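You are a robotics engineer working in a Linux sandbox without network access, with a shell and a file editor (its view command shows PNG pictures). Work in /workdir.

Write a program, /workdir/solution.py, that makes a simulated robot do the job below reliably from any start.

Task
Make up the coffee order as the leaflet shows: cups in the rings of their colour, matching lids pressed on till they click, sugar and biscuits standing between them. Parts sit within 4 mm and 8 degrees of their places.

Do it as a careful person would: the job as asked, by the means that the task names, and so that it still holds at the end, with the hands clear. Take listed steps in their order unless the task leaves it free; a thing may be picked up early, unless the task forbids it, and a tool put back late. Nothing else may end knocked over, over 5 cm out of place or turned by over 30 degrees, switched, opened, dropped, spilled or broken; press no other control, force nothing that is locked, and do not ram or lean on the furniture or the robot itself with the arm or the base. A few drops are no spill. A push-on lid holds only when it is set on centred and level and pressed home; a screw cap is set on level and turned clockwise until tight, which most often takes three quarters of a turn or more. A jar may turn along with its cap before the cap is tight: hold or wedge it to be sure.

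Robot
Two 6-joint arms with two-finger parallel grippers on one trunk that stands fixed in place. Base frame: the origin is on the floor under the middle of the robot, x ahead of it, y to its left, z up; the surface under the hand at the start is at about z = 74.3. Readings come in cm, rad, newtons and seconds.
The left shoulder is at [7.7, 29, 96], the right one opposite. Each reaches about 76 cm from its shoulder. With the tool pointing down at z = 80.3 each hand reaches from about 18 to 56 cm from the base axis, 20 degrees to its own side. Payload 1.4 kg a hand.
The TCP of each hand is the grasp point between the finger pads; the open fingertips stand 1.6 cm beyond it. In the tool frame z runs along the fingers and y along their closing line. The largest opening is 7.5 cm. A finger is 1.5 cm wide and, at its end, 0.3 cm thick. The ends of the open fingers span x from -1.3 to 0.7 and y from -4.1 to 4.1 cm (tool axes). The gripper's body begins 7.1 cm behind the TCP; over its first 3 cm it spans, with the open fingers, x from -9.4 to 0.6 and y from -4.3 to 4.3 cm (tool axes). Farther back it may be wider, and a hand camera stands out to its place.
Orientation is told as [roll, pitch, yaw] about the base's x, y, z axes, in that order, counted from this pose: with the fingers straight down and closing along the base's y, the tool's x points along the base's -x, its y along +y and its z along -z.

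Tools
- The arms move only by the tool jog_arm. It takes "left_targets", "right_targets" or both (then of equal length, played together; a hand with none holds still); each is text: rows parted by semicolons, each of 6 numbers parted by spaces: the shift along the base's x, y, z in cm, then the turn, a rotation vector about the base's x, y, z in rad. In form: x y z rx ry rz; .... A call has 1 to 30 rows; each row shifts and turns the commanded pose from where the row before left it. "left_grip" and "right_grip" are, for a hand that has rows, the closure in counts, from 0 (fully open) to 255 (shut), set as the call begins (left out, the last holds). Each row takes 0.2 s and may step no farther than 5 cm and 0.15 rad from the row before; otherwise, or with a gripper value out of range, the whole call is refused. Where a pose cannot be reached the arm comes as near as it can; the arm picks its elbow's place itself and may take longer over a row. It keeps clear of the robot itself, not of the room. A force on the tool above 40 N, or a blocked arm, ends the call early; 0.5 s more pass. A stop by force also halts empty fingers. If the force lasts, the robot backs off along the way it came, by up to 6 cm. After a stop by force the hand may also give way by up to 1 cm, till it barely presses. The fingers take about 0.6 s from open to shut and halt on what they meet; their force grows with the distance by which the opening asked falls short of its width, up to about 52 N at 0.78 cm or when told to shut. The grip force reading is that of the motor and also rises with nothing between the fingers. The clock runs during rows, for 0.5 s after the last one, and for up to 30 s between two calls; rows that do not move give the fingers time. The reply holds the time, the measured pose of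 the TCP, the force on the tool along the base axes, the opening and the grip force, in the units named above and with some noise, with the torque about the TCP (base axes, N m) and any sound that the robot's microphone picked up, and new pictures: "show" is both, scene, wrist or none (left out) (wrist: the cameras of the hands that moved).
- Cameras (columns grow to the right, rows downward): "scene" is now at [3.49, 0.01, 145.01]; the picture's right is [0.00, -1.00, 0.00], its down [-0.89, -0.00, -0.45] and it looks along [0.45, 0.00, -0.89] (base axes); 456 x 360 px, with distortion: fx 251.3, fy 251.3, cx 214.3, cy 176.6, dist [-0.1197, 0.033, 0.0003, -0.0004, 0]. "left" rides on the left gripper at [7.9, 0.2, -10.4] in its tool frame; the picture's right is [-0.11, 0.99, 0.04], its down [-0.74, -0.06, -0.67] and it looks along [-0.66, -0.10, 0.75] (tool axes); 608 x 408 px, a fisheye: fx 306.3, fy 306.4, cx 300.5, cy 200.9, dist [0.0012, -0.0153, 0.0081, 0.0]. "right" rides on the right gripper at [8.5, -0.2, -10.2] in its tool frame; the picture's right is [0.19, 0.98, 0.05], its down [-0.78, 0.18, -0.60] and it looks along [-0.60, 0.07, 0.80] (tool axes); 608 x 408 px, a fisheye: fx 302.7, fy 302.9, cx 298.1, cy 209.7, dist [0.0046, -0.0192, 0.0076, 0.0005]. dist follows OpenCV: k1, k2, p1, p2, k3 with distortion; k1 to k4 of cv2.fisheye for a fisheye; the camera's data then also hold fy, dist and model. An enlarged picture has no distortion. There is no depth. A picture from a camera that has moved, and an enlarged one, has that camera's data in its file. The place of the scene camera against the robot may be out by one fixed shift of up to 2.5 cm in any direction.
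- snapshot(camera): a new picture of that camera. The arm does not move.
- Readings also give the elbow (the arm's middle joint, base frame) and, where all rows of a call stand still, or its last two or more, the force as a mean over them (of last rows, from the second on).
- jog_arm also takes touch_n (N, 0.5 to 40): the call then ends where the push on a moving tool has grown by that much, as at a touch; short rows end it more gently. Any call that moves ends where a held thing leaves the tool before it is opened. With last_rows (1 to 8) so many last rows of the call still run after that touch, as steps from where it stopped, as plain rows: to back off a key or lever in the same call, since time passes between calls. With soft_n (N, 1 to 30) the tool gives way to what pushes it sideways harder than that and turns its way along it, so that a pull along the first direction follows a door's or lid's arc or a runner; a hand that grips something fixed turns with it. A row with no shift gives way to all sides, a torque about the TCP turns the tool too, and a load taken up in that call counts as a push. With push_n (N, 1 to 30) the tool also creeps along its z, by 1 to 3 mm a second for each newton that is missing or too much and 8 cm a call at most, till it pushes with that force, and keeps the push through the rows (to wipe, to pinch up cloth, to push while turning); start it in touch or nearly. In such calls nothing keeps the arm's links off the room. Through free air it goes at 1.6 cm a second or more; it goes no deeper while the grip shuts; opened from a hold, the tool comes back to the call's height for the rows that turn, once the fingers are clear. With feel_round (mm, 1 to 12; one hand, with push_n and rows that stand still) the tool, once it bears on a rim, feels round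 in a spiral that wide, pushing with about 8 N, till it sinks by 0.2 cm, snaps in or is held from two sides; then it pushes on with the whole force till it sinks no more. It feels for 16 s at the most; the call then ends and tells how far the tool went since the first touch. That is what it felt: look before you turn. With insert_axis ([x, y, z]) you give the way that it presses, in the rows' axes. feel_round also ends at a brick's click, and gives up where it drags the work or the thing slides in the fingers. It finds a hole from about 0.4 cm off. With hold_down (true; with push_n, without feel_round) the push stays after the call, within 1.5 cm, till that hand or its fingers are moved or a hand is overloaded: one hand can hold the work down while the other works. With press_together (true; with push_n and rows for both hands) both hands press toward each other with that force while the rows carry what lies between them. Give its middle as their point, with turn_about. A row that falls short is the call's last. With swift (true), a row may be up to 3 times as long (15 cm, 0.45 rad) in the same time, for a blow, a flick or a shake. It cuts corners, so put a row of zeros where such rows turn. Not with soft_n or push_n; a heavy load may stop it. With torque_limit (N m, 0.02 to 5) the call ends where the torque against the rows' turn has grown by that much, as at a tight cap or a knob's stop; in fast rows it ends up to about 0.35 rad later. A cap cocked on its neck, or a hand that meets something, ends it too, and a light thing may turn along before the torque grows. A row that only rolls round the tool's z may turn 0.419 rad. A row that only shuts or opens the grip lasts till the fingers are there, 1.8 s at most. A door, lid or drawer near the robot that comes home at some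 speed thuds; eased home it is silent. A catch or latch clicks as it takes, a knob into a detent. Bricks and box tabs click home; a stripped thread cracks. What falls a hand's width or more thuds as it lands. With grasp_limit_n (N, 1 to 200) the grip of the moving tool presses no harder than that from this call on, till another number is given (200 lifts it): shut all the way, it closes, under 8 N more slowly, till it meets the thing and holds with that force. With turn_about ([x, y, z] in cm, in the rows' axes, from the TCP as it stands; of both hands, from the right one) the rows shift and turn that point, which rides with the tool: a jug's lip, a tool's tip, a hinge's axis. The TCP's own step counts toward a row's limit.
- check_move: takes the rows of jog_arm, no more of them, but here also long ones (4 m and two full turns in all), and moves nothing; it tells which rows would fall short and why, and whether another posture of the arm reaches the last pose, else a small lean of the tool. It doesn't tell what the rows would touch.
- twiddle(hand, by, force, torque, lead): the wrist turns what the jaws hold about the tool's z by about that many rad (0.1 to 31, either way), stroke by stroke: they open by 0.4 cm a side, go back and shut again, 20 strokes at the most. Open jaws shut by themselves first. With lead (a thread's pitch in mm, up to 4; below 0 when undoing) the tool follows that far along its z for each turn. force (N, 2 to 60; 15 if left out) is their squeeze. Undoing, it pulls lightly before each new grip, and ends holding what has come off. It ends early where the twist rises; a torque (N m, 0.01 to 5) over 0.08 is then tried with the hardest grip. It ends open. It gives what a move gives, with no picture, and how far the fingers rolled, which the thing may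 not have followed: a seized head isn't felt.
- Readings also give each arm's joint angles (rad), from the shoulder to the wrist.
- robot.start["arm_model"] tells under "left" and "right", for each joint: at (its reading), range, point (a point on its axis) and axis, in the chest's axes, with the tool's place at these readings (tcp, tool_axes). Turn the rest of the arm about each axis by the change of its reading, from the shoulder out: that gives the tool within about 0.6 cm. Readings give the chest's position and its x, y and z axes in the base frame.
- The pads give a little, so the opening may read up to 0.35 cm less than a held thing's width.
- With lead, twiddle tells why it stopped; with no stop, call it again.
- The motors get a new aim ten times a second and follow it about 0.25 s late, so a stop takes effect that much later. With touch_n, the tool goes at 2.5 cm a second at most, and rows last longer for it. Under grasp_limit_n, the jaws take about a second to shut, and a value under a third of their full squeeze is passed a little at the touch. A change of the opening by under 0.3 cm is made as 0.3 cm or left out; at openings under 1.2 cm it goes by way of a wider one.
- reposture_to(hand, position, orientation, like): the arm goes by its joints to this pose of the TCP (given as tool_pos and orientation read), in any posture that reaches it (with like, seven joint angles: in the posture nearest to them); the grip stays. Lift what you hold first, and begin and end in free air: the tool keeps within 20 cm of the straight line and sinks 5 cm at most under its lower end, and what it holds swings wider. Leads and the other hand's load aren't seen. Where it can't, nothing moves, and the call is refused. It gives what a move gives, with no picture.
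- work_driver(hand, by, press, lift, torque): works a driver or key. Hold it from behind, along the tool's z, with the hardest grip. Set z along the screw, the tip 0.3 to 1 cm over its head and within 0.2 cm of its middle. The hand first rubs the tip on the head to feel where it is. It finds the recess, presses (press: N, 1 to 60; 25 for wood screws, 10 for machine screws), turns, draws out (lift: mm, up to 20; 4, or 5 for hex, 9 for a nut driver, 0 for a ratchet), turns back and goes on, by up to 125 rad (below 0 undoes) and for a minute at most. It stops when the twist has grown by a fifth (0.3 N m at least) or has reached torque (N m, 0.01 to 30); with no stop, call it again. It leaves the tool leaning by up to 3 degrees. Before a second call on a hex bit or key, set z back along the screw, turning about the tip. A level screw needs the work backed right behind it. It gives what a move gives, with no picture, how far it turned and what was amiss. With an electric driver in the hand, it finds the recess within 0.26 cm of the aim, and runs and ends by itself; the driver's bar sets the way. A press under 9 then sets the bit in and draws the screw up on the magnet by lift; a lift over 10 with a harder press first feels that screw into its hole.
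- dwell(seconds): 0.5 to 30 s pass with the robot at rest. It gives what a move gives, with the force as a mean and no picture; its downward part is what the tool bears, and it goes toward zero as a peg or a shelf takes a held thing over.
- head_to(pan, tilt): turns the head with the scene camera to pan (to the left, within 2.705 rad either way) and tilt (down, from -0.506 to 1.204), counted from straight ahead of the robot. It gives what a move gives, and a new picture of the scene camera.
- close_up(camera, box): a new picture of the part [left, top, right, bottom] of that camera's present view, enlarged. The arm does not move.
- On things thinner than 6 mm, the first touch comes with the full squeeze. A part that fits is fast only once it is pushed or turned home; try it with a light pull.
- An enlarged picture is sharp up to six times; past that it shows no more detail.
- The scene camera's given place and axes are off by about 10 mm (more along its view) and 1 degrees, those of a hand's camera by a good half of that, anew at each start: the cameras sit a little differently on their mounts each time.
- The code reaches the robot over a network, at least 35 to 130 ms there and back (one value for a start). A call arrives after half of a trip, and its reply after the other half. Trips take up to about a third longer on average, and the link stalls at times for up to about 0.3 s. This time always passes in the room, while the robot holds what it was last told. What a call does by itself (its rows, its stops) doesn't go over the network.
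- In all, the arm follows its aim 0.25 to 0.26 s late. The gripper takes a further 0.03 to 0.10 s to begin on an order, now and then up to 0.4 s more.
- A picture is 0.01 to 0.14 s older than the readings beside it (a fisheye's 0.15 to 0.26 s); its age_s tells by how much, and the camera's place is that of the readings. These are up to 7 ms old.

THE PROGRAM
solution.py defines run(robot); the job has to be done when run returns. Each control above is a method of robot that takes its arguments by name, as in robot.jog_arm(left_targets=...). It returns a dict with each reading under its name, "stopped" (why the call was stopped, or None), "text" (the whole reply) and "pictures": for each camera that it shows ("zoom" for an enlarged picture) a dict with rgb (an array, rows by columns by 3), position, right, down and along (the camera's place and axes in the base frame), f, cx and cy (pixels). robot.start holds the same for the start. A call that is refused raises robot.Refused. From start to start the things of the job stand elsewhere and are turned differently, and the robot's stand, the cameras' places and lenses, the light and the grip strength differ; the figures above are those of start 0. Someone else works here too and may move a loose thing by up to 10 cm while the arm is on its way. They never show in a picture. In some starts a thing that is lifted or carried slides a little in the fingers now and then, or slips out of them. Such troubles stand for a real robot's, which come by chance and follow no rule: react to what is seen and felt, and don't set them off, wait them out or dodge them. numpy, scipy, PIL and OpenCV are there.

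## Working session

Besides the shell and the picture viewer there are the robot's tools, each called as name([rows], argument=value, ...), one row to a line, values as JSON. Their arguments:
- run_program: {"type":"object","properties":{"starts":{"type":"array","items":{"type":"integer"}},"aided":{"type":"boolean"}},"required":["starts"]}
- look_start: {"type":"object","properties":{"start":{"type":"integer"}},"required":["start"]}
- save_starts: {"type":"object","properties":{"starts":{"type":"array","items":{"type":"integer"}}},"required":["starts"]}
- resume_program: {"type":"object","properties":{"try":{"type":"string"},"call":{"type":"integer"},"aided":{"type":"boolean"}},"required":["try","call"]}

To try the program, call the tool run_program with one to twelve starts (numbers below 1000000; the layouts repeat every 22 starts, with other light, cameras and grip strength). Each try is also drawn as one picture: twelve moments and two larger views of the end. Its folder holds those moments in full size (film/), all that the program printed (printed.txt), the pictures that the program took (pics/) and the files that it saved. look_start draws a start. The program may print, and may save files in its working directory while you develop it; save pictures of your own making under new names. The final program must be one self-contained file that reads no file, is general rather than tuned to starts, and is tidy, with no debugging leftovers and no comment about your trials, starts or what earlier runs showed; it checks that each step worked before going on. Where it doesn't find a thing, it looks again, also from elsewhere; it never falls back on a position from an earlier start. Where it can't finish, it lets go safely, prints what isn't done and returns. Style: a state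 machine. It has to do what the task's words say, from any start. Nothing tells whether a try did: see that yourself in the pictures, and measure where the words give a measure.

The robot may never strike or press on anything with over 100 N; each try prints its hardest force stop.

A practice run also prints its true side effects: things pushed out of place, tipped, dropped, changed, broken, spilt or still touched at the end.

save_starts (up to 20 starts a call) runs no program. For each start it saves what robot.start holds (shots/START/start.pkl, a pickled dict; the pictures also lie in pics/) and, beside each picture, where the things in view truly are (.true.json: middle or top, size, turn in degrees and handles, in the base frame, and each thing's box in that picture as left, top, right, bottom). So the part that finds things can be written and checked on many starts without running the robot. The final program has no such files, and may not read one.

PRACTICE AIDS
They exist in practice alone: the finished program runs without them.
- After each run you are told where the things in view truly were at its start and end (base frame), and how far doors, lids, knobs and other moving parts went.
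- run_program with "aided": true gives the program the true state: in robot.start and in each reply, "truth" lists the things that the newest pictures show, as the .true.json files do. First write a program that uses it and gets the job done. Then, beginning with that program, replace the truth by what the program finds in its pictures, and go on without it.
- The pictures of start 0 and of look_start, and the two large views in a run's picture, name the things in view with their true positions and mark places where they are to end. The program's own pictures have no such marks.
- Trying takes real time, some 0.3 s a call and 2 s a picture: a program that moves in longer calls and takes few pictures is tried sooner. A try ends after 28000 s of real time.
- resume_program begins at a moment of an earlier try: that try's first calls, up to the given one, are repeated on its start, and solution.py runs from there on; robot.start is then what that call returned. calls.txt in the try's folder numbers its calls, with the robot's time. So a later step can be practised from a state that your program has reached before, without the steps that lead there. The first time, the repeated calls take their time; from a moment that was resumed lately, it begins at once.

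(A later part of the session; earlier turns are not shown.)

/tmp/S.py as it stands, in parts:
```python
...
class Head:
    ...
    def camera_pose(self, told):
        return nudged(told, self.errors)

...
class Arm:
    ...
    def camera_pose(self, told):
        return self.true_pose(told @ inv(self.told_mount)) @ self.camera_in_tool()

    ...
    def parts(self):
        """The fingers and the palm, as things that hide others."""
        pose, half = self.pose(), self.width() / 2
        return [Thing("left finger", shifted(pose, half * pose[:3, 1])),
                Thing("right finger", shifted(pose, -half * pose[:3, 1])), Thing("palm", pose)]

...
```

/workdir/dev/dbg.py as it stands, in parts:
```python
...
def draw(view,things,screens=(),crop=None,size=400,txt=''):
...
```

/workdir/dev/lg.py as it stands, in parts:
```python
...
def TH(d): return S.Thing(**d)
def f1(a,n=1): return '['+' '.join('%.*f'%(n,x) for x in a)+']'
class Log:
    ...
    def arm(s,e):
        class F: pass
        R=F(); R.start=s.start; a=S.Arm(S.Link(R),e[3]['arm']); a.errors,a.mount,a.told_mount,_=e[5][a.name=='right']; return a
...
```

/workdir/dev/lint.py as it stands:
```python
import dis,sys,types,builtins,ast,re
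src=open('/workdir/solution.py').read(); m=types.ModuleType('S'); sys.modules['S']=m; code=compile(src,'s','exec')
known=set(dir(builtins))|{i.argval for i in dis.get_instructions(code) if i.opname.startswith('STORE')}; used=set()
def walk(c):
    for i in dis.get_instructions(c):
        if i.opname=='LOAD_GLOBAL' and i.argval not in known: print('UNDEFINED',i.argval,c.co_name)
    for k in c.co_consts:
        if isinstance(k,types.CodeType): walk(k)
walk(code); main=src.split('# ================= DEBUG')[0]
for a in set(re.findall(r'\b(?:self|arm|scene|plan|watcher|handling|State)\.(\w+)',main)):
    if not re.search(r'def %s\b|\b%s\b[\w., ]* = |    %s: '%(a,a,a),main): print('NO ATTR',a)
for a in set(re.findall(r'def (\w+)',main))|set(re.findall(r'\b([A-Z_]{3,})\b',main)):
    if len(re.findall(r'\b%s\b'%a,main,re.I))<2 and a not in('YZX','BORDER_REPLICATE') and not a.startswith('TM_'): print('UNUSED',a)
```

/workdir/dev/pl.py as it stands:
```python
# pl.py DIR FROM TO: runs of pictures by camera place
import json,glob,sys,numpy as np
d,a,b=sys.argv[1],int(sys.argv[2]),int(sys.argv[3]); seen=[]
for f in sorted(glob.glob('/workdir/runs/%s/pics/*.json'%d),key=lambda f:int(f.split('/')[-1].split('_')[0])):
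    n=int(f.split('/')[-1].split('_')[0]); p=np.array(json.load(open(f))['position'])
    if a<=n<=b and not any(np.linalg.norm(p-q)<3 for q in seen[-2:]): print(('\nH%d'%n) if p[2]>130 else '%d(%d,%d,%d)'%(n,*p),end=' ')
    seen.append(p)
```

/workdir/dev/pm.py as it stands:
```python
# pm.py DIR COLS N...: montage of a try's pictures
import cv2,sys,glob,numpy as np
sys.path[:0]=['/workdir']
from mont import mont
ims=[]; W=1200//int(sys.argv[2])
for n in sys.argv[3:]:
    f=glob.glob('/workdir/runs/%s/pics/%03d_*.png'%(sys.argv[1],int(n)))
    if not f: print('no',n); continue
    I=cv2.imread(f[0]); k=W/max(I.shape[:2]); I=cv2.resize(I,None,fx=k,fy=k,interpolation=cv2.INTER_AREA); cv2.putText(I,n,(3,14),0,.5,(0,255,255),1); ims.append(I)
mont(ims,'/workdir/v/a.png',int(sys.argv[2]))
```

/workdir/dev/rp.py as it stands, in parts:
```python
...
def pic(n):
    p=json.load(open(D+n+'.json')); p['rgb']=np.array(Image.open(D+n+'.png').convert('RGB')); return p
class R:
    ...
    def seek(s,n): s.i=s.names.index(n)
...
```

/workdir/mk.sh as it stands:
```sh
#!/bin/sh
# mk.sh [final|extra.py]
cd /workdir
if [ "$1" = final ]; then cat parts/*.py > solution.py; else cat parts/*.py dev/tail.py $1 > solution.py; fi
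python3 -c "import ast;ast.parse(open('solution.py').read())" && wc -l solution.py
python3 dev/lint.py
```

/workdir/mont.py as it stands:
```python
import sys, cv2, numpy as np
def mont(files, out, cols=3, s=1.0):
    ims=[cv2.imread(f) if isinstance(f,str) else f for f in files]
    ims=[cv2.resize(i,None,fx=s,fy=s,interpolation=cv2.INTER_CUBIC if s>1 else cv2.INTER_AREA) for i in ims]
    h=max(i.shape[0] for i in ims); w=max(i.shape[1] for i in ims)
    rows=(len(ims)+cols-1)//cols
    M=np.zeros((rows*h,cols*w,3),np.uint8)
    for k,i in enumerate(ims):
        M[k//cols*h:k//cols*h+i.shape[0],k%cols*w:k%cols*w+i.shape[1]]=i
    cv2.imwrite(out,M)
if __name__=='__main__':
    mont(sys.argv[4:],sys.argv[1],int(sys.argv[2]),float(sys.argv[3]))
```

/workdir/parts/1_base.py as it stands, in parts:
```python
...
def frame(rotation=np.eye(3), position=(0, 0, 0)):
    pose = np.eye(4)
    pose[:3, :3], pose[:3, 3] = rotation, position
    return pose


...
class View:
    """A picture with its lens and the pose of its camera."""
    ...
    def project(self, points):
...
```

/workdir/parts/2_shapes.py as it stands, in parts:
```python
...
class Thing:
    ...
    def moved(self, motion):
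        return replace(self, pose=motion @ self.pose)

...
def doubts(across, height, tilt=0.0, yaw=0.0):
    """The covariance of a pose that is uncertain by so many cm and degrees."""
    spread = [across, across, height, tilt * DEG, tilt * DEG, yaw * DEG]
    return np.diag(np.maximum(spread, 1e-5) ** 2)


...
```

View /workdir/runs/048_start567/film.png

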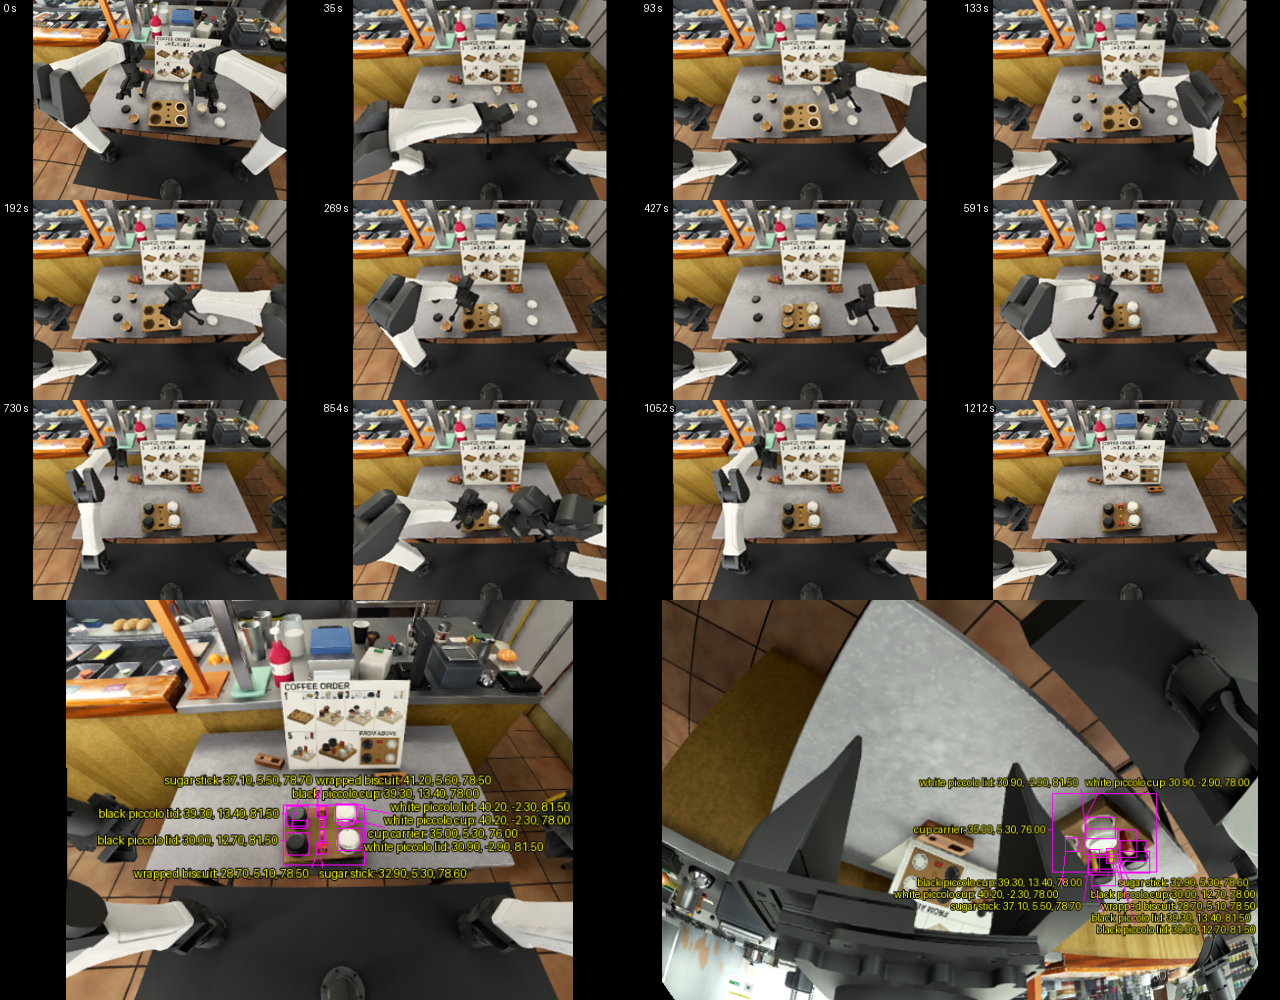

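run_program(starts=[574,575,577,578,579,580,581,582,583,584])

```text
start 574: the program ran to its end; ended at 1075 s after 775 calls; force stops 0; side effects: none; picture: runs/049_start574/film.png
truly, at the start (base frame, cm): cup carrier middle [41.7, 6.3, 74.6], turned 90.0 degrees; black piccolo cup middle [30.7, 27.8, 76.1], turned 67.0 degrees; black piccolo cup middle [45.8, 25.5, 76.1], turned -69.0 degrees; white piccolo cup middle [40.6, -13.7, 76.1], turned -80.0 degrees; white piccolo cup middle [49.0, -13.6, 76.1], turned -92.0 degrees; wrapped biscuit middle [58.5, 28.5, 77.1], turned 115.0 degrees; sugar stick middle [56.2, 33.6, 77.2]; wrapped biscuit middle [63.5, -13.1, 77.1], turned 89.0 degrees; sugar stick middle [63.3, -18.7, 77.2]; black piccolo lid middle [33.1, 39.9, 74.0], turned -65.0 degrees; black piccolo lid middle [51.1, 45.0, 74.0], turned -62.0 degrees; white piccolo lid middle [40.9, -24.9, 74.0], turned -52.0 degrees; white piccolo lid middle [55.6, -27.4, 74.0], turned 100.0 degrees; sugar caddy middle [57.4, 30.9, 74.4], turned -65.0 degrees
truly, at the end (base frame, cm): cup carrier middle [42.0, 6.3, 74.6], turned 90.0 degrees; black piccolo cup middle [46.3, -1.1, 76.5], turned 67.0 degrees; black piccolo cup middle [37.6, -0.9, 76.5], turned -104.0 degrees; white piccolo cup middle [37.9, 13.5, 76.5], turned -61.0 degrees; white piccolo cup middle [46.4, 13.5, 76.5], turned -54.0 degrees; wrapped biscuit middle [36.2, 6.4, 76.9], turned 91.0 degrees; sugar stick middle [40.1, 6.3, 77.0]; wrapped biscuit middle [47.7, 6.3, 76.9], turned 91.0 degrees; sugar stick middle [44.0, 6.4, 77.1]; black piccolo lid middle [37.6, -0.9, 79.6], turned -130.0 degrees; black piccolo lid middle [46.3, -1.1, 79.6], turned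 -126.0 degrees; white piccolo lid middle [37.9, 13.5, 79.6], turned -8.0 degrees; white piccolo lid middle [46.4, 13.5, 79.6], turned 134.0 degrees
The order is made up.

start 575: the program ran to its end; ended at 1022 s after 719 calls; force stops 0; side effects: none; picture: runs/049_start575/film.png
truly, at the start (base frame, cm): cup carrier middle [42.6, 0.1, 75.3], turned -175.0 degrees; black piccolo cup middle [36.1, 23.3, 76.8], turned -85.0 degrees; black piccolo cup middle [59.6, 15.6, 76.8], turned -60.0 degrees; white piccolo cup middle [31.6, -16.5, 76.8], turned -106.0 degrees; white piccolo cup middle [43.8, -19.2, 76.8], turned -37.0 degrees; wrapped biscuit middle [64.9, 26.1, 77.9], turned 86.0 degrees; sugar stick middle [65.1, 31.8, 78.0]; wrapped biscuit middle [66.2, -17.5, 77.9], turned 66.0 degrees; sugar stick middle [63.8, -22.7, 78.0]; black piccolo lid middle [41.4, 37.2, 74.6], turned 138.0 degrees; black piccolo lid middle [50.1, 27.3, 74.6], turned -92.0 degrees; white piccolo lid middle [39.4, -34.4, 74.6], turned -22.0 degrees; white piccolo lid middle [56.0, -32.3, 74.6], turned 60.0 degrees; sugar caddy middle [65.0, 28.8, 75.1], turned -92.0 degrees
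truly, at the end (base frame, cm): cup carrier middle [42.9, 0.1, 75.3], turned -176.0 degrees; black piccolo cup middle [50.0, 4.8, 77.2], turned -106.0 degrees; black piccolo cup middle [50.8, -3.8, 77.2], turned -72.0 degrees; white piccolo cup middle [35.2, 4.1, 77.2], turned -73.0 degrees; white piccolo cup middle [35.8, -4.8, 77.2], turned -15.0 degrees; wrapped biscuit middle [42.5, 6.0, 77.7], turned 3.0 degrees; sugar stick middle [43.1, -1.8, 77.8]; wrapped biscuit middle [43.3, -5.6, 77.7], turned -176.0 degrees; sugar stick middle [42.8, 2.1, 77.8]; black piccolo lid middle [50.0, 4.8, 80.5], turned 88.0 degrees; black piccolo lid middle [50.8, -3.8, 80.5], turned -127.0 degrees; white piccolo lid middle [35.8, -4.8, 80.5], turned 29.0 degrees; white piccolo lid middle [35.2, 4.1, 80.5], turned 111.0 degrees
The order is made up.

start 577: the program ran to its end; ended at 1083 s after 758 calls; force stops 0; side effects: none; picture: runs/049_start577/film.png
truly, at the start (base frame, cm): cup carrier middle [46.0, 8.2, 75.1], turned 92.0 degrees; black piccolo cup middle [28.5, 25.2, 76.6], turned -66.0 degrees; black piccolo cup middle [36.9, 26.6, 76.6], turned -77.0 degrees; white piccolo cup middle [40.6, -18.8, 76.6], turned -69.0 degrees; white piccolo cup middle [50.0, -12.4, 76.6], turned -80.0 degrees; wrapped biscuit middle [61.6, 31.4, 77.7], turned 80.0 degrees; sugar stick middle [62.6, 37.1, 77.8]; wrapped biscuit middle [59.8, -23.6, 77.7], turned 107.0 degrees; sugar stick middle [61.4, -29.1, 77.8]; black piccolo lid middle [31.6, 39.0, 74.4], turned -94.0 degrees; black piccolo lid middle [48.5, 27.6, 74.4], turned -22.0 degrees; white piccolo lid middle [35.7, -28.1, 74.4], turned 22.0 degrees; white piccolo lid middle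 [51.4, -27.0, 74.4], turned 50.0 degrees; sugar caddy middle [62.1, 34.1, 74.9], turned -100.0 degrees
truly, at the end (base frame, cm): cup carrier middle [46.6, 8.1, 75.1], turned 92.0 degrees; black piccolo cup middle [51.3, 0.8, 77.0], turned -41.0 degrees; black piccolo cup middle [42.5, 0.5, 77.0], turned -116.0 degrees; white piccolo cup middle [50.9, 15.5, 77.0], turned -26.0 degrees; white piccolo cup middle [42.2, 15.4, 77.0], turned -44.0 degrees; wrapped biscuit middle [52.4, 8.2, 77.5], turned 92.0 degrees; sugar stick middle [48.6, 8.1, 77.6]; wrapped biscuit middle [40.8, 8.0, 77.5], turned 91.0 degrees; sugar stick middle [44.6, 8.1, 77.6]; black piccolo lid middle [51.3, 0.8, 80.2], turned -164.0 degrees; black piccolo lid middle [42.5, 0.5, 80.2], turned -65.0 degrees; white piccolo lid middle [50.9, 15.5, 80.2], turned 68.0 degrees; white piccolo lid middle [42.2, 15.4, 80.2], turned 97.0 degrees
The order is made up.

start 578: the program ran to its end; ended at 976 s after 727 calls; force stops 0; side effects: none; picture: runs/049_start578/film.png
truly, at the start (base frame, cm): cup carrier middle [49.8, -3.7, 74.7], turned -97.0 degrees; black piccolo cup middle [42.2, 21.2, 76.2], turned -87.0 degrees; black piccolo cup middle [52.1, 15.1, 76.2], turned -85.0 degrees; white piccolo cup middle [29.6, -19.4, 76.2], turned -100.0 degrees; white piccolo cup middle [46.8, -23.7, 76.2], turned 148.0 degrees; wrapped biscuit middle [62.6, 19.8, 77.3], turned 110.0 degrees; sugar stick middle [61.1, 25.3, 77.4]; wrapped biscuit middle [55.3, -30.6, 77.3], turned 98.0 degrees; sugar stick middle [56.1, -36.2, 77.4]; black piccolo lid middle [34.2, 27.5, 74.1], turned -53.0 degrees; black piccolo lid middle [53.1, 26.7, 74.1], turned -155.0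 degrees; white piccolo lid middle [32.8, -30.2, 74.1], turned -38.0 degrees; white piccolo lid middle [45.0, -37.1, 74.1], turned 50.0 degrees
truly, at the end (base frame, cm): cup carrier middle [50.2, -3.7, 74.7], turned -97.0 degrees; black piccolo cup middle [55.3, 3.1, 76.6], turned -93.0 degrees; black piccolo cup middle [46.9, 4.0, 76.6], turned -110.0 degrees; white piccolo cup middle [45.1, -10.5, 76.6], turned -126.0 degrees; white piccolo cup middle [53.7, -11.5, 76.6], turned 161.0 degrees; wrapped biscuit middle [44.3, -3.0, 77.1], turned 82.0 degrees; sugar stick middle [52.2, -3.9, 77.2]; wrapped biscuit middle [55.9, -4.4, 77.1], turned 83.0 degrees; sugar stick middle [48.3, -3.4, 77.2]; black piccolo lid middle [55.3, 3.1, 79.8], turned -61.0 degrees; black piccolo lid middle [46.9, 4.0, 79.8], turned 170.0 degrees; white piccolo lid middle [45.1, -10.5, 79.8], turned -29.0 degrees; white piccolo lid middle [53.7, -11.5, 79.8], turned 80.0 degrees
The order is made up.

start 579: the program ran to its end; ended at 1017 s after 699 calls; force stops 0; side effects: none; picture: runs/049_start579/film.png
truly, at the start (base frame, cm): cup carrier middle [33.3, 4.8, 75.2], turned -177.0 degrees; black piccolo cup middle [21.8, 23.5, 76.8], turned -96.0 degrees; black piccolo cup middle [36.4, 20.4, 76.8], turned -83.0 degrees; white piccolo cup middle [29.4, -17.5, 76.8], turned -80.0 degrees; white piccolo cup middle [37.9, -16.8, 76.8], turned -120.0 degrees; wrapped biscuit middle [52.6, 25.4, 77.9], turned 76.0 degrees; sugar stick middle [54.0, 31.2, 78.0]; wrapped biscuit middle [47.4, -26.0, 77.9], turned 75.0 degrees; sugar stick middle [45.9, -31.8, 78.0]; black piccolo lid middle [31.6, 36.1, 74.5], turned -142.0 degrees; black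 piccolo lid middle [44.2, 33.3, 74.5], turned -65.0 degrees; white piccolo lid middle [26.0, -31.3, 74.5], turned -13.0 degrees; white piccolo lid middle [34.9, -34.8, 74.5], turned 41.0 degrees; sugar caddy middle [53.3, 28.1, 75.0], turned -104.0 degrees; sugar caddy middle [46.7, -28.7, 75.0], turned -105.0 degrees; leaflet middle [66.2, 0.4, 87.9], turned -100.0 degrees
truly, at the end (base frame, cm): cup carrier middle [33.6, 4.8, 75.1], turned -178.0 degrees; black piccolo cup middle [41.4, 9.5, 77.1], turned -163.0 degrees; black piccolo cup middle [41.8, 0.4, 77.1], turned -105.0 degrees; white piccolo cup middle [25.8, 9.2, 77.2], turned -43.0 degrees; white piccolo cup middle [26.2, 0.1, 77.1], turned -63.0 degrees; wrapped biscuit middle [33.9, -1.4, 77.7], turned 1.0 degrees; sugar stick middle [33.6, 7.0, 77.8]; wrapped biscuit middle [33.3, 11.1, 77.7], turned -177.0 degrees; sugar stick middle [33.7, 2.8, 77.8]; black piccolo lid middle [41.4, 9.5, 80.6], turned 143.0 degrees; black piccolo lid middle [41.8, 0.4, 80.6], turned -122.0 degrees; white piccolo lid middle [25.8, 9.2, 80.6], turned 114.0 degrees; white piccolo lid middle [26.2, 0.1, 80.6], turned 107.0 degrees; sugar caddy middle [46.7, -28.7, 75.0], turned -105.0 degrees
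The order is made up.

start 580: the program ran to its end; ended at 988 s after 744 calls; force stops 0; side effects: none; picture: runs/049_start580/film.png
truly, at the start (base frame, cm): cup carrier middle [36.9, 4.1, 74.5], turned -86.0 degrees; black piccolo cup middle [24.5, 23.6, 76.1], turned 109.0 degrees; black piccolo cup middle [40.6, 24.5, 76.1], turned -87.0 degrees; white piccolo cup middle [29.7, -17.8, 76.1], turned -101.0 degrees; white piccolo cup middle [44.5, -17.4, 76.1], turned -28.0 degrees; wrapped biscuit middle [63.2, 24.5, 77.2], turned -92.0 degrees; sugar stick middle [62.7, 30.5, 77.4]; wrapped biscuit middle [54.9, -22.4, 77.2], turned 97.0 degrees; sugar stick middle [56.3, -28.3, 77.4]; black piccolo lid middle [27.6, 37.3, 73.8], turned -40.0 degrees; black piccolo lid middle [46.6, 40.6, 73.8], turned -31.0 degrees; white piccolo lid middle [32.2, -30.4, 73.8], turned 4.0 degrees; white piccolo lid middle [43.3, -33.9, 73.8], turned 40.0 degrees; sugar caddy middle [55.5, -25.1, 74.3], turned -77.0 degrees; sugar caddy middle [62.9, 27.3, 74.3], turned -86.0 degrees
truly, at the end (base frame, cm): cup carrier middle [37.4, 4.0, 74.5], turned -86.0 degrees; black piccolo cup middle [32.4, 11.3, 76.5], turned 142.0 degrees; black piccolo cup middle [41.6, 12.0, 76.5], turned -99.0 degrees; white piccolo cup middle [33.4, -4.0, 76.5], turned -95.0 degrees; white piccolo cup middle [42.6, -3.4, 76.5], turned -9.0 degrees; wrapped biscuit middle [43.6, 4.3, 77.0], turned -86.0 degrees; sugar stick middle [35.3, 3.9, 77.2]; wrapped biscuit middle [31.2, 3.7, 77.0], turned 94.0 degrees; sugar stick middle [39.4, 4.2, 77.2]; black piccolo lid middle [32.4, 11.3, 79.9], turned -133.0 degrees; black piccolo lid middle [41.6, 12.0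, 79.9], turned -69.0 degrees; white piccolo lid middle [33.4, -4.0, 79.9], turned 55.0 degrees; white piccolo lid middle [42.6, -3.4, 79.9], turned 79.0 degrees
The order is made up.

start 581: the program ran to its end; ended at 1060 s after 776 calls; force stops 1, the hardest at 40 N; side effects: none; picture: runs/049_start581/film.png
truly, at the start (base frame, cm): cup carrier middle [37.1, 0.4, 74.9], turned 176.0 degrees; black piccolo cup middle [31.0, 26.3, 76.5], turned -24.0 degrees; black piccolo cup middle [43.2, 24.8, 76.5], turned -90.0 degrees; white piccolo cup middle [27.3, -18.0, 76.5], turned -87.0 degrees; white piccolo cup middle [44.4, -17.3, 76.5], turned -14.0 degrees; wrapped biscuit middle [53.6, 20.3, 77.6], turned -87.0 degrees; sugar stick middle [54.2, 26.2, 77.7]; wrapped biscuit middle [52.9, -20.9, 77.6], turned 117.0 degrees; sugar stick middle [55.6, -26.2, 77.7]; black piccolo lid middle [31.4, 34.6, 74.2], turned -48.0 degrees; black piccolo lid middle [52.0, 38.5, 74.2], turned -4.0 degrees; white piccolo lid middle [26.6, -26.9, 74.2], turned -9.0 degrees; white piccolo lid middle [36.1, -28.1, 74.2], turned 113.0 degrees; sugar caddy middle [53.9, 23.1, 74.7], turned -96.0 degrees; sugar caddy middle [54.2, -23.4, 74.7], turned -63.0 degrees; leaflet middle [70.2, 5.8, 85.9], turned -93.0 degrees
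truly, at the end (base frame, cm): cup carrier middle [37.3, 0.5, 74.9], turned 176.0 degrees; black piccolo cup middle [45.5, 4.4, 76.9], turned -15.0 degrees; black piccolo cup middle [44.7, -4.8, 76.9], turned -119.0 degrees; white piccolo cup middle [29.3, -3.5, 76.9], turned -74.0 degrees; white piccolo cup middle [29.9, 5.8, 76.9], turned 19.0 degrees; wrapped biscuit middle [36.8, -5.6, 77.4], turned 175.0 degrees; sugar stick middle [37.5, 2.6, 77.5]; wrapped biscuit middle [37.6, 6.6, 77.4], turned 176.0 degrees; sugar stick middle [37.2, -1.6, 77.5]; black piccolo lid middle [45.5, 4.4, 80.2], turned -114.0 degrees; black piccolo lid middle [44.7, -4.8, 80.2], turned -53.0 degrees; white piccolo lid middle [29.3, -3.5, 80.2], turned -20.0 degrees; white piccolo lid middle [29.9, 5.8, 80.2], turned 170.0 degrees
The order is made up.

start 582: the program ran to its end; ended at 1370 s after 775 calls; force stops 0; side effects: none; picture: runs/049_start582/film.png
truly, at the start (base frame, cm): cup carrier middle [31.6, -0.2, 75.8], turned 84.0 degrees; black piccolo cup middle [29.9, 20.0, 77.4], turned -87.0 degrees; black piccolo cup middle [42.5, 20.1, 77.4], turned -86.0 degrees; white piccolo cup middle [26.1, -19.9, 77.4], turned -119.0 degrees; white piccolo cup middle [35.7, -24.5, 77.4], turned -97.0 degrees; wrapped biscuit middle [50.3, 24.1, 78.4], turned 72.0 degrees; sugar stick middle [52.1, 29.5, 78.5]; wrapped biscuit middle [51.1, -28.5, 78.4], turned 72.0 degrees; sugar stick middle [49.2, -33.9, 78.5]; black piccolo lid middle [30.1, 31.2, 75.2], turned 25.0 degrees; black piccolo lid middle [43.0, 35.5, 75.2], turned -24.0 degrees; white piccolo lid middle [24.2, -31.6, 75.2], turned -26.0 degrees; white piccolo lid middle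 [35.5, -35.9, 75.2], turned 29.0 degrees; sugar caddy middle [51.2, 26.6, 75.6], turned -108.0 degrees; sugar caddy middle [50.3, -31.0, 75.6], turned -108.0 degrees; leaflet middle [66.1, 0.1, 88.1], turned -102.0 degrees
truly, at the end (base frame, cm): cup carrier middle [31.7, -0.4, 75.8], turned 84.0 degrees; black piccolo cup middle [26.5, -7.5, 77.7], turned -83.0 degrees; black piccolo cup middle [35.2, -8.2, 77.7], turned -125.0 degrees; white piccolo cup middle [28.0, 7.7, 77.7], turned -104.0 degrees; white piccolo cup middle [36.7, 6.5, 77.7], turned -55.0 degrees; wrapped biscuit middle [37.5, -1.0, 78.2], turned 83.0 degrees; sugar stick middle [29.6, -0.1, 78.3]; wrapped biscuit middle [25.8, 0.4, 78.2], turned 84.0 degrees; sugar stick middle [33.7, -0.5, 78.3]; black piccolo lid middle [35.2, -8.2, 81.0], turned -62.0 degrees; black piccolo lid middle [26.5, -7.5, 81.0], turned -89.0 degrees; white piccolo lid middle [24.2, -31.6, 75.2], turned -26.0 degrees; white piccolo lid middle [28.0, 7.7, 81.0], turned 97.0 degrees; sugar caddy middle [50.2, -30.8, 75.6], turned -106.0 degrees
Not done: white lid

start 583: the program ran to its end; ended at 1114 s after 869 calls; force stops 0; side effects: none; picture: runs/049_start583/film.png
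truly, at the start (base frame, cm): cup carrier middle [38.0, 0.5, 76.4], turned 161.0 degrees; black piccolo cup middle [31.2, 22.8, 78.0], turned -65.0 degrees; black piccolo cup middle [47.1, 20.7, 78.0], turned -79.0 degrees; white piccolo cup middle [33.6, -18.9, 78.0], turned -85.0 degrees; white piccolo cup middle [43.5, -21.1, 78.0], turned -89.0 degrees; wrapped biscuit middle [57.3, 24.0, 79.1], turned 76.0 degrees; sugar stick middle [58.7, 29.8, 79.2]; wrapped biscuit middle [57.6, -24.1, 79.1], turned 88.0 degrees; sugar stick middle [57.4, -30.1, 79.2]; black piccolo lid middle [37.4, 33.9, 75.7], turned -115.0 degrees; black piccolo lid middle [47.7, 33.9, 75.7], turned -47.0 degrees; white piccolo lid middle [37.3, -33.3, 75.7], turned 22.0 degrees; white piccolo lid middle [49.0, -31.3, 75.7], turned 59.0 degrees; sugar caddy middle [57.5, -26.9, 76.2], turned -92.0 degrees
truly, at the end (base frame, cm): cup carrier middle [38.4, 0.5, 76.4], turned 160.0 degrees; black piccolo cup middle [44.3, -6.6, 78.4], turned -60.0 degrees; black piccolo cup middle [47.4, 2.2, 78.4], turned -97.0 degrees; white piccolo cup middle [32.6, 7.4, 78.4], turned -55.0 degrees; white piccolo cup middle [29.5, -1.1, 78.4], turned -45.0 degrees; wrapped biscuit middle [36.3, -5.2, 78.9], turned -20.0 degrees; sugar stick middle [39.1, 2.4, 79.0]; wrapped biscuit middle [40.4, 6.3, 78.9], turned 161.0 degrees; sugar stick middle [37.7, -1.5, 79.0]; black piccolo lid middle [44.3, -6.6, 81.8], turned -167.0 degrees; black piccolo lid middle [47.4, 2.2, 81.8], turned -87.0 degrees; white piccolo lid middle [32.6, 7.4, 81.8], turned 80.0 degrees; white piccolo lid middle [29.5, -1.1, 81.8], turned 109.0 degrees
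The order is made up.

start 584: the program ran to its end; ended at 1117 s after 818 calls; force stops 0; side effects: none; picture: runs/049_start584/film.png
truly, at the start (base frame, cm): cup carrier middle [40.5, 2.5, 76.0], turned 57.0 degrees; black piccolo cup middle [30.6, 23.6, 77.5], turned -98.0 degrees; black piccolo cup middle [45.7, 20.4, 77.5], turned -109.0 degrees; white piccolo cup middle [36.3, -20.7, 77.5], turned -114.0 degrees; white piccolo cup middle [46.9, -24.1, 77.5], turned -80.0 degrees; wrapped biscuit middle [61.5, 25.6, 78.6], turned 83.0 degrees; sugar stick middle [62.2, 31.5, 78.8]; wrapped biscuit middle [58.0, -25.8, 78.6], turned 83.0 degrees; sugar stick middle [57.2, -31.7, 78.8]; black piccolo lid middle [35.7, 35.4, 75.3], turned -106.0 degrees; black piccolo lid middle [51.7, 31.6, 75.3], turned -46.0 degrees; white piccolo lid middle [29.1, -33.9, 75.3], turned 36.0 degrees; white piccolo lid middle [47.9, -36.8, 75.3], turned 47.0 degrees; sugar caddy middle [57.6, -28.5, 75.8], turned -97.0 degrees; leaflet middle [73.9, -1.2, 86.9], turned -82.0 degrees
truly, at the end (base frame, cm): cup carrier middle [40.8, 2.6, 76.0], turned 58.0 degrees; black piccolo cup middle [40.6, -6.3, 77.9], turned -112.0 degrees; black piccolo cup middle [32.9, -1.5, 77.9], turned -147.0 degrees; white piccolo cup middle [48.9, 6.8, 77.9], turned -106.0 degrees; white piccolo cup middle [41.2, 11.6, 77.9], turned -43.0 degrees; wrapped biscuit middle [35.7, 5.7, 78.4], turned 58.0 degrees; sugar stick middle [42.6, 1.5, 78.6]; wrapped biscuit middle [45.9, -0.6, 78.4], turned 57.0 degrees; sugar stick middle [39.1, 3.8, 78.5]; black piccolo lid middle [32.9, -1.5, 81.3], turned -167.0 degrees; black piccolo lid middle [40.6, -6.3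, 81.3], turned -105.0 degrees; white piccolo lid middle [48.9, 6.8, 81.3], turned 144.0 degrees; white piccolo lid middle [41.2, 11.6, 81.3], turned -59.0 degrees
The order is made up.
```

```bash
cd /workdir/dev && cat ../runs/049_start582/printed.txt; ls ../runs/049_start582/pics | wc -l; python3 pl.py 049_start582 330 520 | tr '\n' ' '
```

```text
Not done: white lid
650
352(28,0,95)  H355 360(23,-36,88) 372(23,-35,92) 374(22,-3,92) 397(22,-3,94)  H400 407(19,-25,92) 416(18,30,108) 418(22,38,105) 420(24,26,108) 423(22,14,105) 425(21,20,108) 428(18,-31,108) 430(22,-39,104) 432(23,-27,108) 434(22,-15,105) 436(21,-21,108)  H438 441(32,19,102) 444(15,3,102)  H447 450(30,22,106) 453(14,6,107)  H456 460(11,-7,107) 463(29,-22,106)  H465 469(15,-2,103) 472(33,-16,101)  H474 479(18,30,108) 481(22,38,105) 483(24,26,108) 485(22,14,105) 487(21,20,108) 490(18,-31,108) 492(22,-39,104) 494(23,-27,108) 496(22,-15,105) 498(21,-21,108)  H500 503(32,19,102) 506(15,3,102)  H509 513(11,-7,108) 516(29,-22,106)  H518 520(29,22,106) 
```

View /workdir/runs/049_start582/film.png

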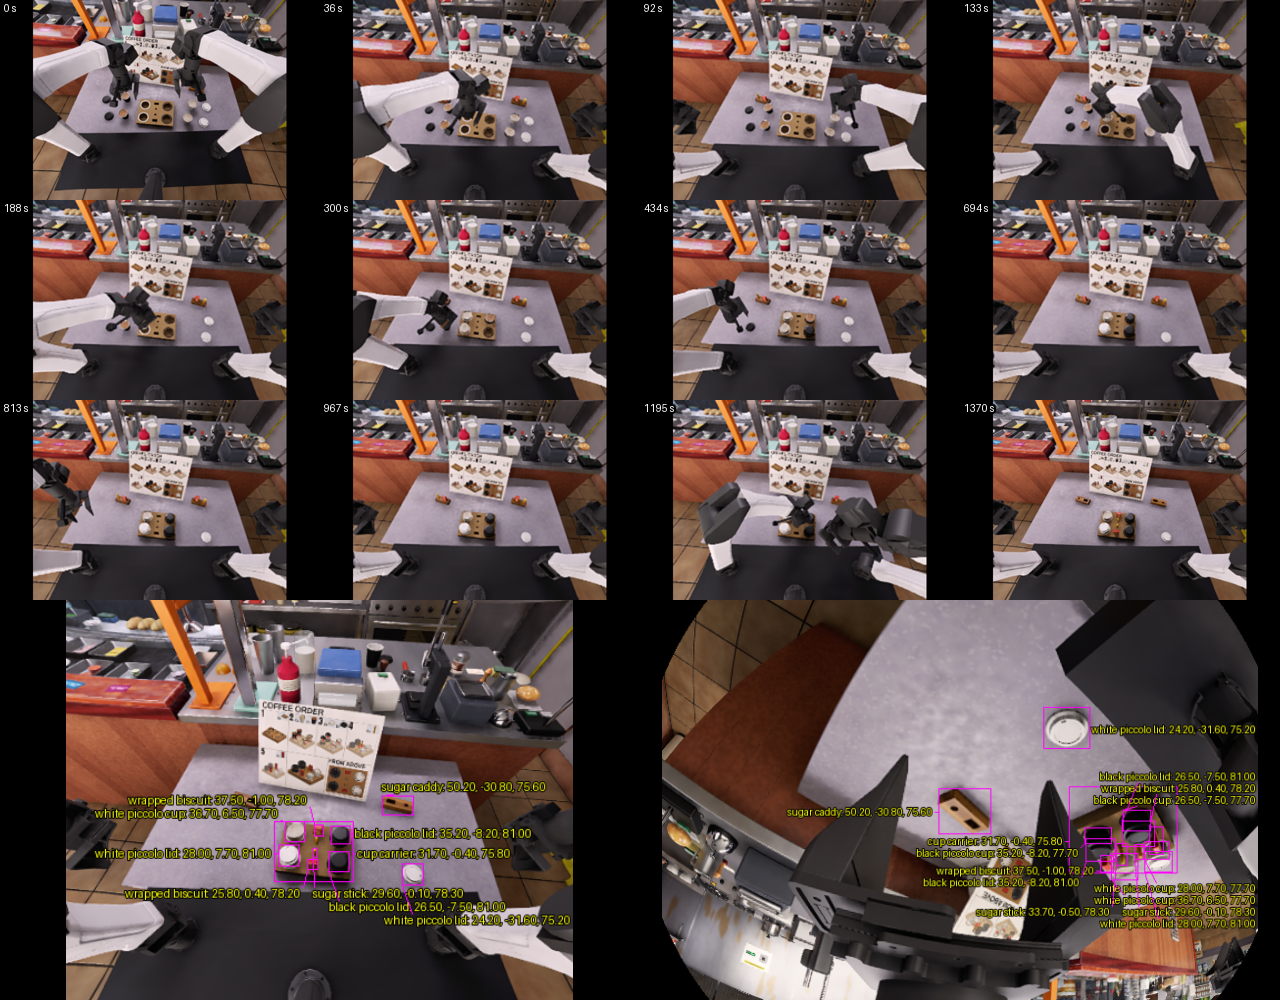

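```bash
cd /workdir/dev && sed -n 398,416p ../runs/049_start582/calls.txt | tr '\n' ';'; ls ../runs/049_start582/pics | grep -E '^(40|41|36)[0-9]_.*png' | tr '\n' ' '; python3 pm.py 049_start582 4 360 362 364 402 407 409 411 428
```

```text
398 665.1 s jog_arm;399 665.2 s close_up;400 668.0 s jog_arm;401 670.8 s jog_arm;402 694.4 s close_up;403 698.4 s jog_arm;404 698.5 s close_up;405 701.8 s jog_arm;406 704.9 s jog_arm;407 705.0 s close_up;408 707.6 s jog_arm;409 710.4 s jog_arm;410 731.0 s close_up;411 734.0 s jog_arm;412 737.0 s jog_arm;413 737.1 s close_up;414 740.3 s jog_arm;415 743.5 s jog_arm;416 743.6 s close_up;360_zoom.png 362_zoom.png 365_zoom.png 400_zoom.png 401_zoom.png 402_zoom.png 407_zoom.png 412_zoom.png 413_zoom.png 414_zoom.png 416_left.png 418_left.png no 364
no 409
no 411
```

View /workdir/v/a.png

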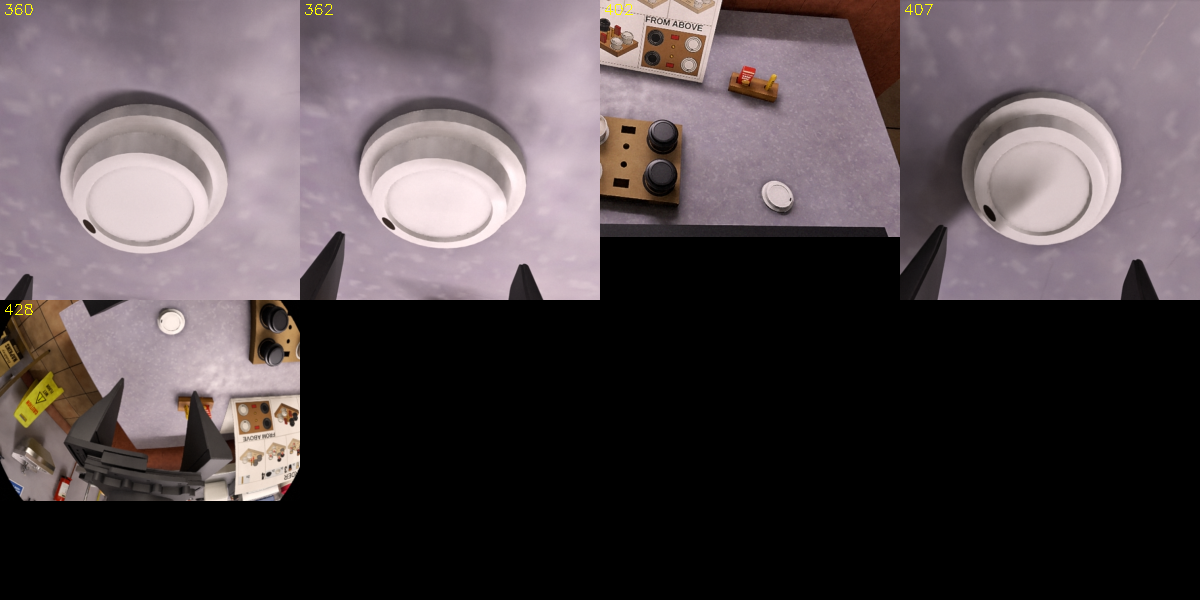

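```bash
cd /workdir && cat dev/rp.py | head -40; cat > dev/x13.py <<'E'
# ---- practice only: stop after the first survey
def _STOP(s, name): return name == "choose"
E
./mk.sh dev/x13.py | head -1; cat runs/049_start582/pics/407_zoom.json
```

```text
from lg import *
import json,os
from PIL import Image
D='/workdir/runs/036_start532/pics/'
def pic(n):
    p=json.load(open(D+n+'.json')); p['rgb']=np.array(Image.open(D+n+'.png').convert('RGB')); return p
class R:
    start=pickle.load(open('/workdir/shots/532/start.pkl','rb')); Refused=KeyError
    names=sorted(f[:-4] for f in os.listdir(D) if f.endswith('.png') and not f.startswith('000')); i=0
    def nxt(s,key):
        n=s.names[s.i]; s.i+=1; assert n.endswith(key),(n,key); return {'pictures':{key:pic(n)}}
    def seek(s,n): s.i=s.names.index(n)
    def head_to(s,**k): return s.nxt('scene')
    def snapshot(s,camera): return s.nxt(camera)
    def close_up(s,camera,box): return s.nxt('zoom')
def job():
    r=R(); j=S.Job(r)
    def face(a,*x,**k):
        a.told=a.command=S.View(pic(r.names[r.i])).told@S.inv(a.told_mount)
    S.Arm.face=face; S.Arm.park=lambda a:None
    return r,j
if __name__=='__main__':
    r,j=job(); j.visits[S.State.CALIBRATE]=1
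    print(j.calibrate(), r.names[r.i]); sc=j.scene
    print(sc.carrier.position,sc.carrier.scale)
    j.survey()
    for t in sc.loose: print(t.name,t.position,t.match)
    pickle.dump(([(a.errors,a.mount,a.told_mount) for a in j.arms],j.head.errors,sc.carrier.pose,sc.carrier.scale,[(t.name,t.pose,t.scale) for t in sc.fixtures]),open('/workdir/dev/cal532.pkl','wb'))
2380 solution.py
{"position": [19.85, -25.47, 92.04], "right": [0.8365, 0.5468, -0.0358], "down": [0.4384, -0.6288, 0.6422], "along": [0.3286, -0.5529, -0.7657], "f": 945.7, "cx": 228.8, "cy": 595.1, "age_s": 0.182}Exception ignored on flushing sys.stdout:
BrokenPipeError: [Errno 32] Broken pipe
```

run_program(starts=[582], aided=true)

```text
start 582: the program ran to its end; ended at 84 s after 46 calls; force stops 0; side effects: none; picture: runs/050_start582/film.png
truly, at the start (base frame, cm): cup carrier middle [31.6, -0.2, 75.8], turned 84.0 degrees; black piccolo cup middle [29.9, 20.0, 77.4], turned -87.0 degrees; black piccolo cup middle [42.5, 20.1, 77.4], turned -86.0 degrees; white piccolo cup middle [26.1, -19.9, 77.4], turned -119.0 degrees; white piccolo cup middle [35.7, -24.5, 77.4], turned -97.0 degrees; wrapped biscuit middle [50.3, 24.1, 78.4], turned 72.0 degrees; sugar stick middle [52.1, 29.5, 78.5]; wrapped biscuit middle [51.1, -28.5, 78.4], turned 72.0 degrees; sugar stick middle [49.2, -33.9, 78.5]; black piccolo lid middle [30.1, 31.2, 75.2], turned 25.0 degrees; black piccolo lid middle [43.0, 35.5, 75.2], turned -24.0 degrees; white piccolo lid middle [24.2, -31.6, 75.2], turned -26.0 degrees; white piccolo lid middle [35.5, -35.9, 75.2], turned 29.0 degrees; sugar caddy middle [51.2, 26.6, 75.6], turned -108.0 degrees; sugar caddy middle [50.3, -31.0, 75.6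], turned -108.0 degrees; leaflet middle [66.1, 0.1, 88.1], turned -102.0 degrees
truly, at the end (base frame, cm): cup carrier middle [31.6, -0.2, 75.8], turned 84.0 degrees; black piccolo cup middle [29.9, 20.0, 77.4], turned -87.0 degrees; black piccolo cup middle [42.5, 20.1, 77.4], turned -86.0 degrees; white piccolo cup middle [26.1, -19.9, 77.4], turned -119.0 degrees; white piccolo cup middle [35.7, -24.5, 77.4], turned -97.0 degrees; wrapped biscuit middle [50.3, 24.1, 78.4], turned 72.0 degrees; sugar stick middle [52.1, 29.5, 78.5]; wrapped biscuit middle [51.1, -28.5, 78.4], turned 72.0 degrees; sugar stick middle [49.2, -33.9, 78.5]; black piccolo lid middle [30.1, 31.2, 75.2], turned 25.0 degrees; black piccolo lid middle [43.0, 35.5, 75.2], turned -24.0 degrees; white piccolo lid middle [24.2, -31.6, 75.2], turned -26.0 degrees; white piccolo lid middle [35.5, -35.9, 75.2], turned 29.0 degrees; sugar caddy middle [50.3, -31.0, 75.6], turned -108.0 degrees; sugar caddy middle [51.2, 26.6, 75.6], turned -108.0 degrees
Not done: white cup, black cup, white cup, black cup, white lid, black lid, white lid, black lid, sugar stick, sugar stick, biscuit, biscuit
calls 46 views 25 real 113 cpu 22
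```

```bash
cd /workdir/dev && export OMP_NUM_THREADS=1 && cat > t164.py <<'E'
import rp; from rp import *
rp.D='/workdir/runs/049_start582/pics/'
g=Log('50:582'); e=[e for e in g.L if e[0]=='state'][-1]; a=g.arm((0,0,0,{'arm':'right'},0,e[5])); loose=[TH(t) for t in e[6]]
print(TH(e[4]).position,TH(e[4]).scale,[(t.position,t.match) for t in loose if t.name=='white lid']); ims=[]
for n in ('407_zoom','360_zoom'):
    v=S.View(rp.pic(n)); v.pose=a.camera_pose(v.told); a.told=v.told@S.inv(a.told_mount)
    p=min([t for t in loose if t.name=='white lid'],key=lambda t:S.norm(v.project(t.position)-v.size/2))
    for dz in (0,-.3,.3,.6):
        f=S.seek(v,p.moved(S.frame(position=dz*S.UP)),1.5,S.doubts(1,.06),a.parts()); print(n,dz,f.position-p.position,'%.2f'%f.match,f.seen)
        if not dz: ims.append(draw(v,[f],size=300))
    f=S.seek(v,p,1.5,S.doubts(1,.6),a.parts(),depths=np.arange(-1,1.1,.2)); print('free',f.position-p.position,'%.2f'%f.match,f.seen); ims.append(draw(v,[f],size=300))
mont(ims,'/workdir/v/a.png',4)
for x in g.L:
    if x[0]=='scan' and x[3]['name']=='white lid': print([(round(c,2),f1(t['pose'][:2,3])) for c,t in x[5]])
E
python3 t164.py
```

```text
Traceback (most recent call last):
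  File "/workdir/dev/t164.py", line 1, in <module>
    import rp; from rp import *
    ^^^^^^^^^
  File "/workdir/dev/rp.py", line 7, in <module>
    class R:
  File "/workdir/dev/rp.py", line 9, in R
    names=sorted(f[:-4] for f in os.listdir(D) if f.endswith('.png') and not f.startswith('000')); i=0
                                 ~~~~~~~~~~^^^
FileNotFoundError: [Errno 2] No such file or directory: '/workdir/runs/036_start532/pics/'
```

View /workdir/v/a.png

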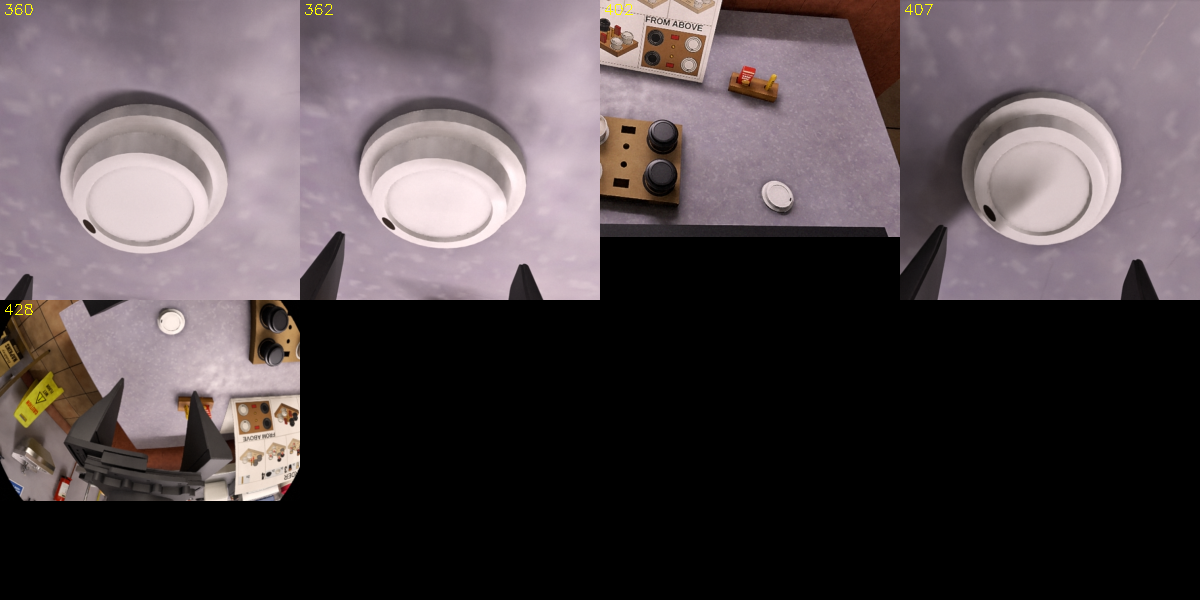

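```bash
cd /workdir/dev && export OMP_NUM_THREADS=1 && sed -i 's#036_start532#049_start582#' rp.py && python3 t164.py
```

```text
[31.48 -0.18 74.73] 0.9509650663518515 [(array([ 35.08, -35.9 ,  74.73]), np.float64(0.7551020408163265)), (array([ 23.9 , -31.43,  74.72]), np.float64(0.74))]
407_zoom 0 [-0.05 -0.11 -0.05] 0.44 22.0
407_zoom -0.3 [ 0.02 -0.23 -0.31] 0.72 36.0
407_zoom 0.3 [-0.16  0.07  0.17] 0.98 49.0
407_zoom 0.6 [-0.11 -0.    0.58] 0.53 25.0
free [ 0.02 -0.23 -0.3 ] 0.72 36.0
360_zoom 0 [-0.09  0.09  0.1 ] 0.93 50.0
360_zoom -0.3 [-0.19 -0.01 -0.24] 0.48 26.0
360_zoom 0.3 [-0.14  0.09  0.18] 0.96 52.0
360_zoom 0.6 [-0.28  0.13  0.36] 0.47 25.0
free [-0.11  0.09  0.14] 0.93 50.0
[(np.float64(0.34), '[38.3 19.7]'), (np.float64(0.37), '[25.2 20.2]'), (np.float64(0.2), '[55.2 21.7]'), (np.float64(0.28), '[55.6 13.2]')]
[(np.float64(0.73), '[35.1 -35.9]'), (np.float64(0.68), '[23.9 -31.4]'), (np.float64(0.27), '[30.7 -24.9]'), (np.float64(0.27), '[22.4 -20.5]')]
```

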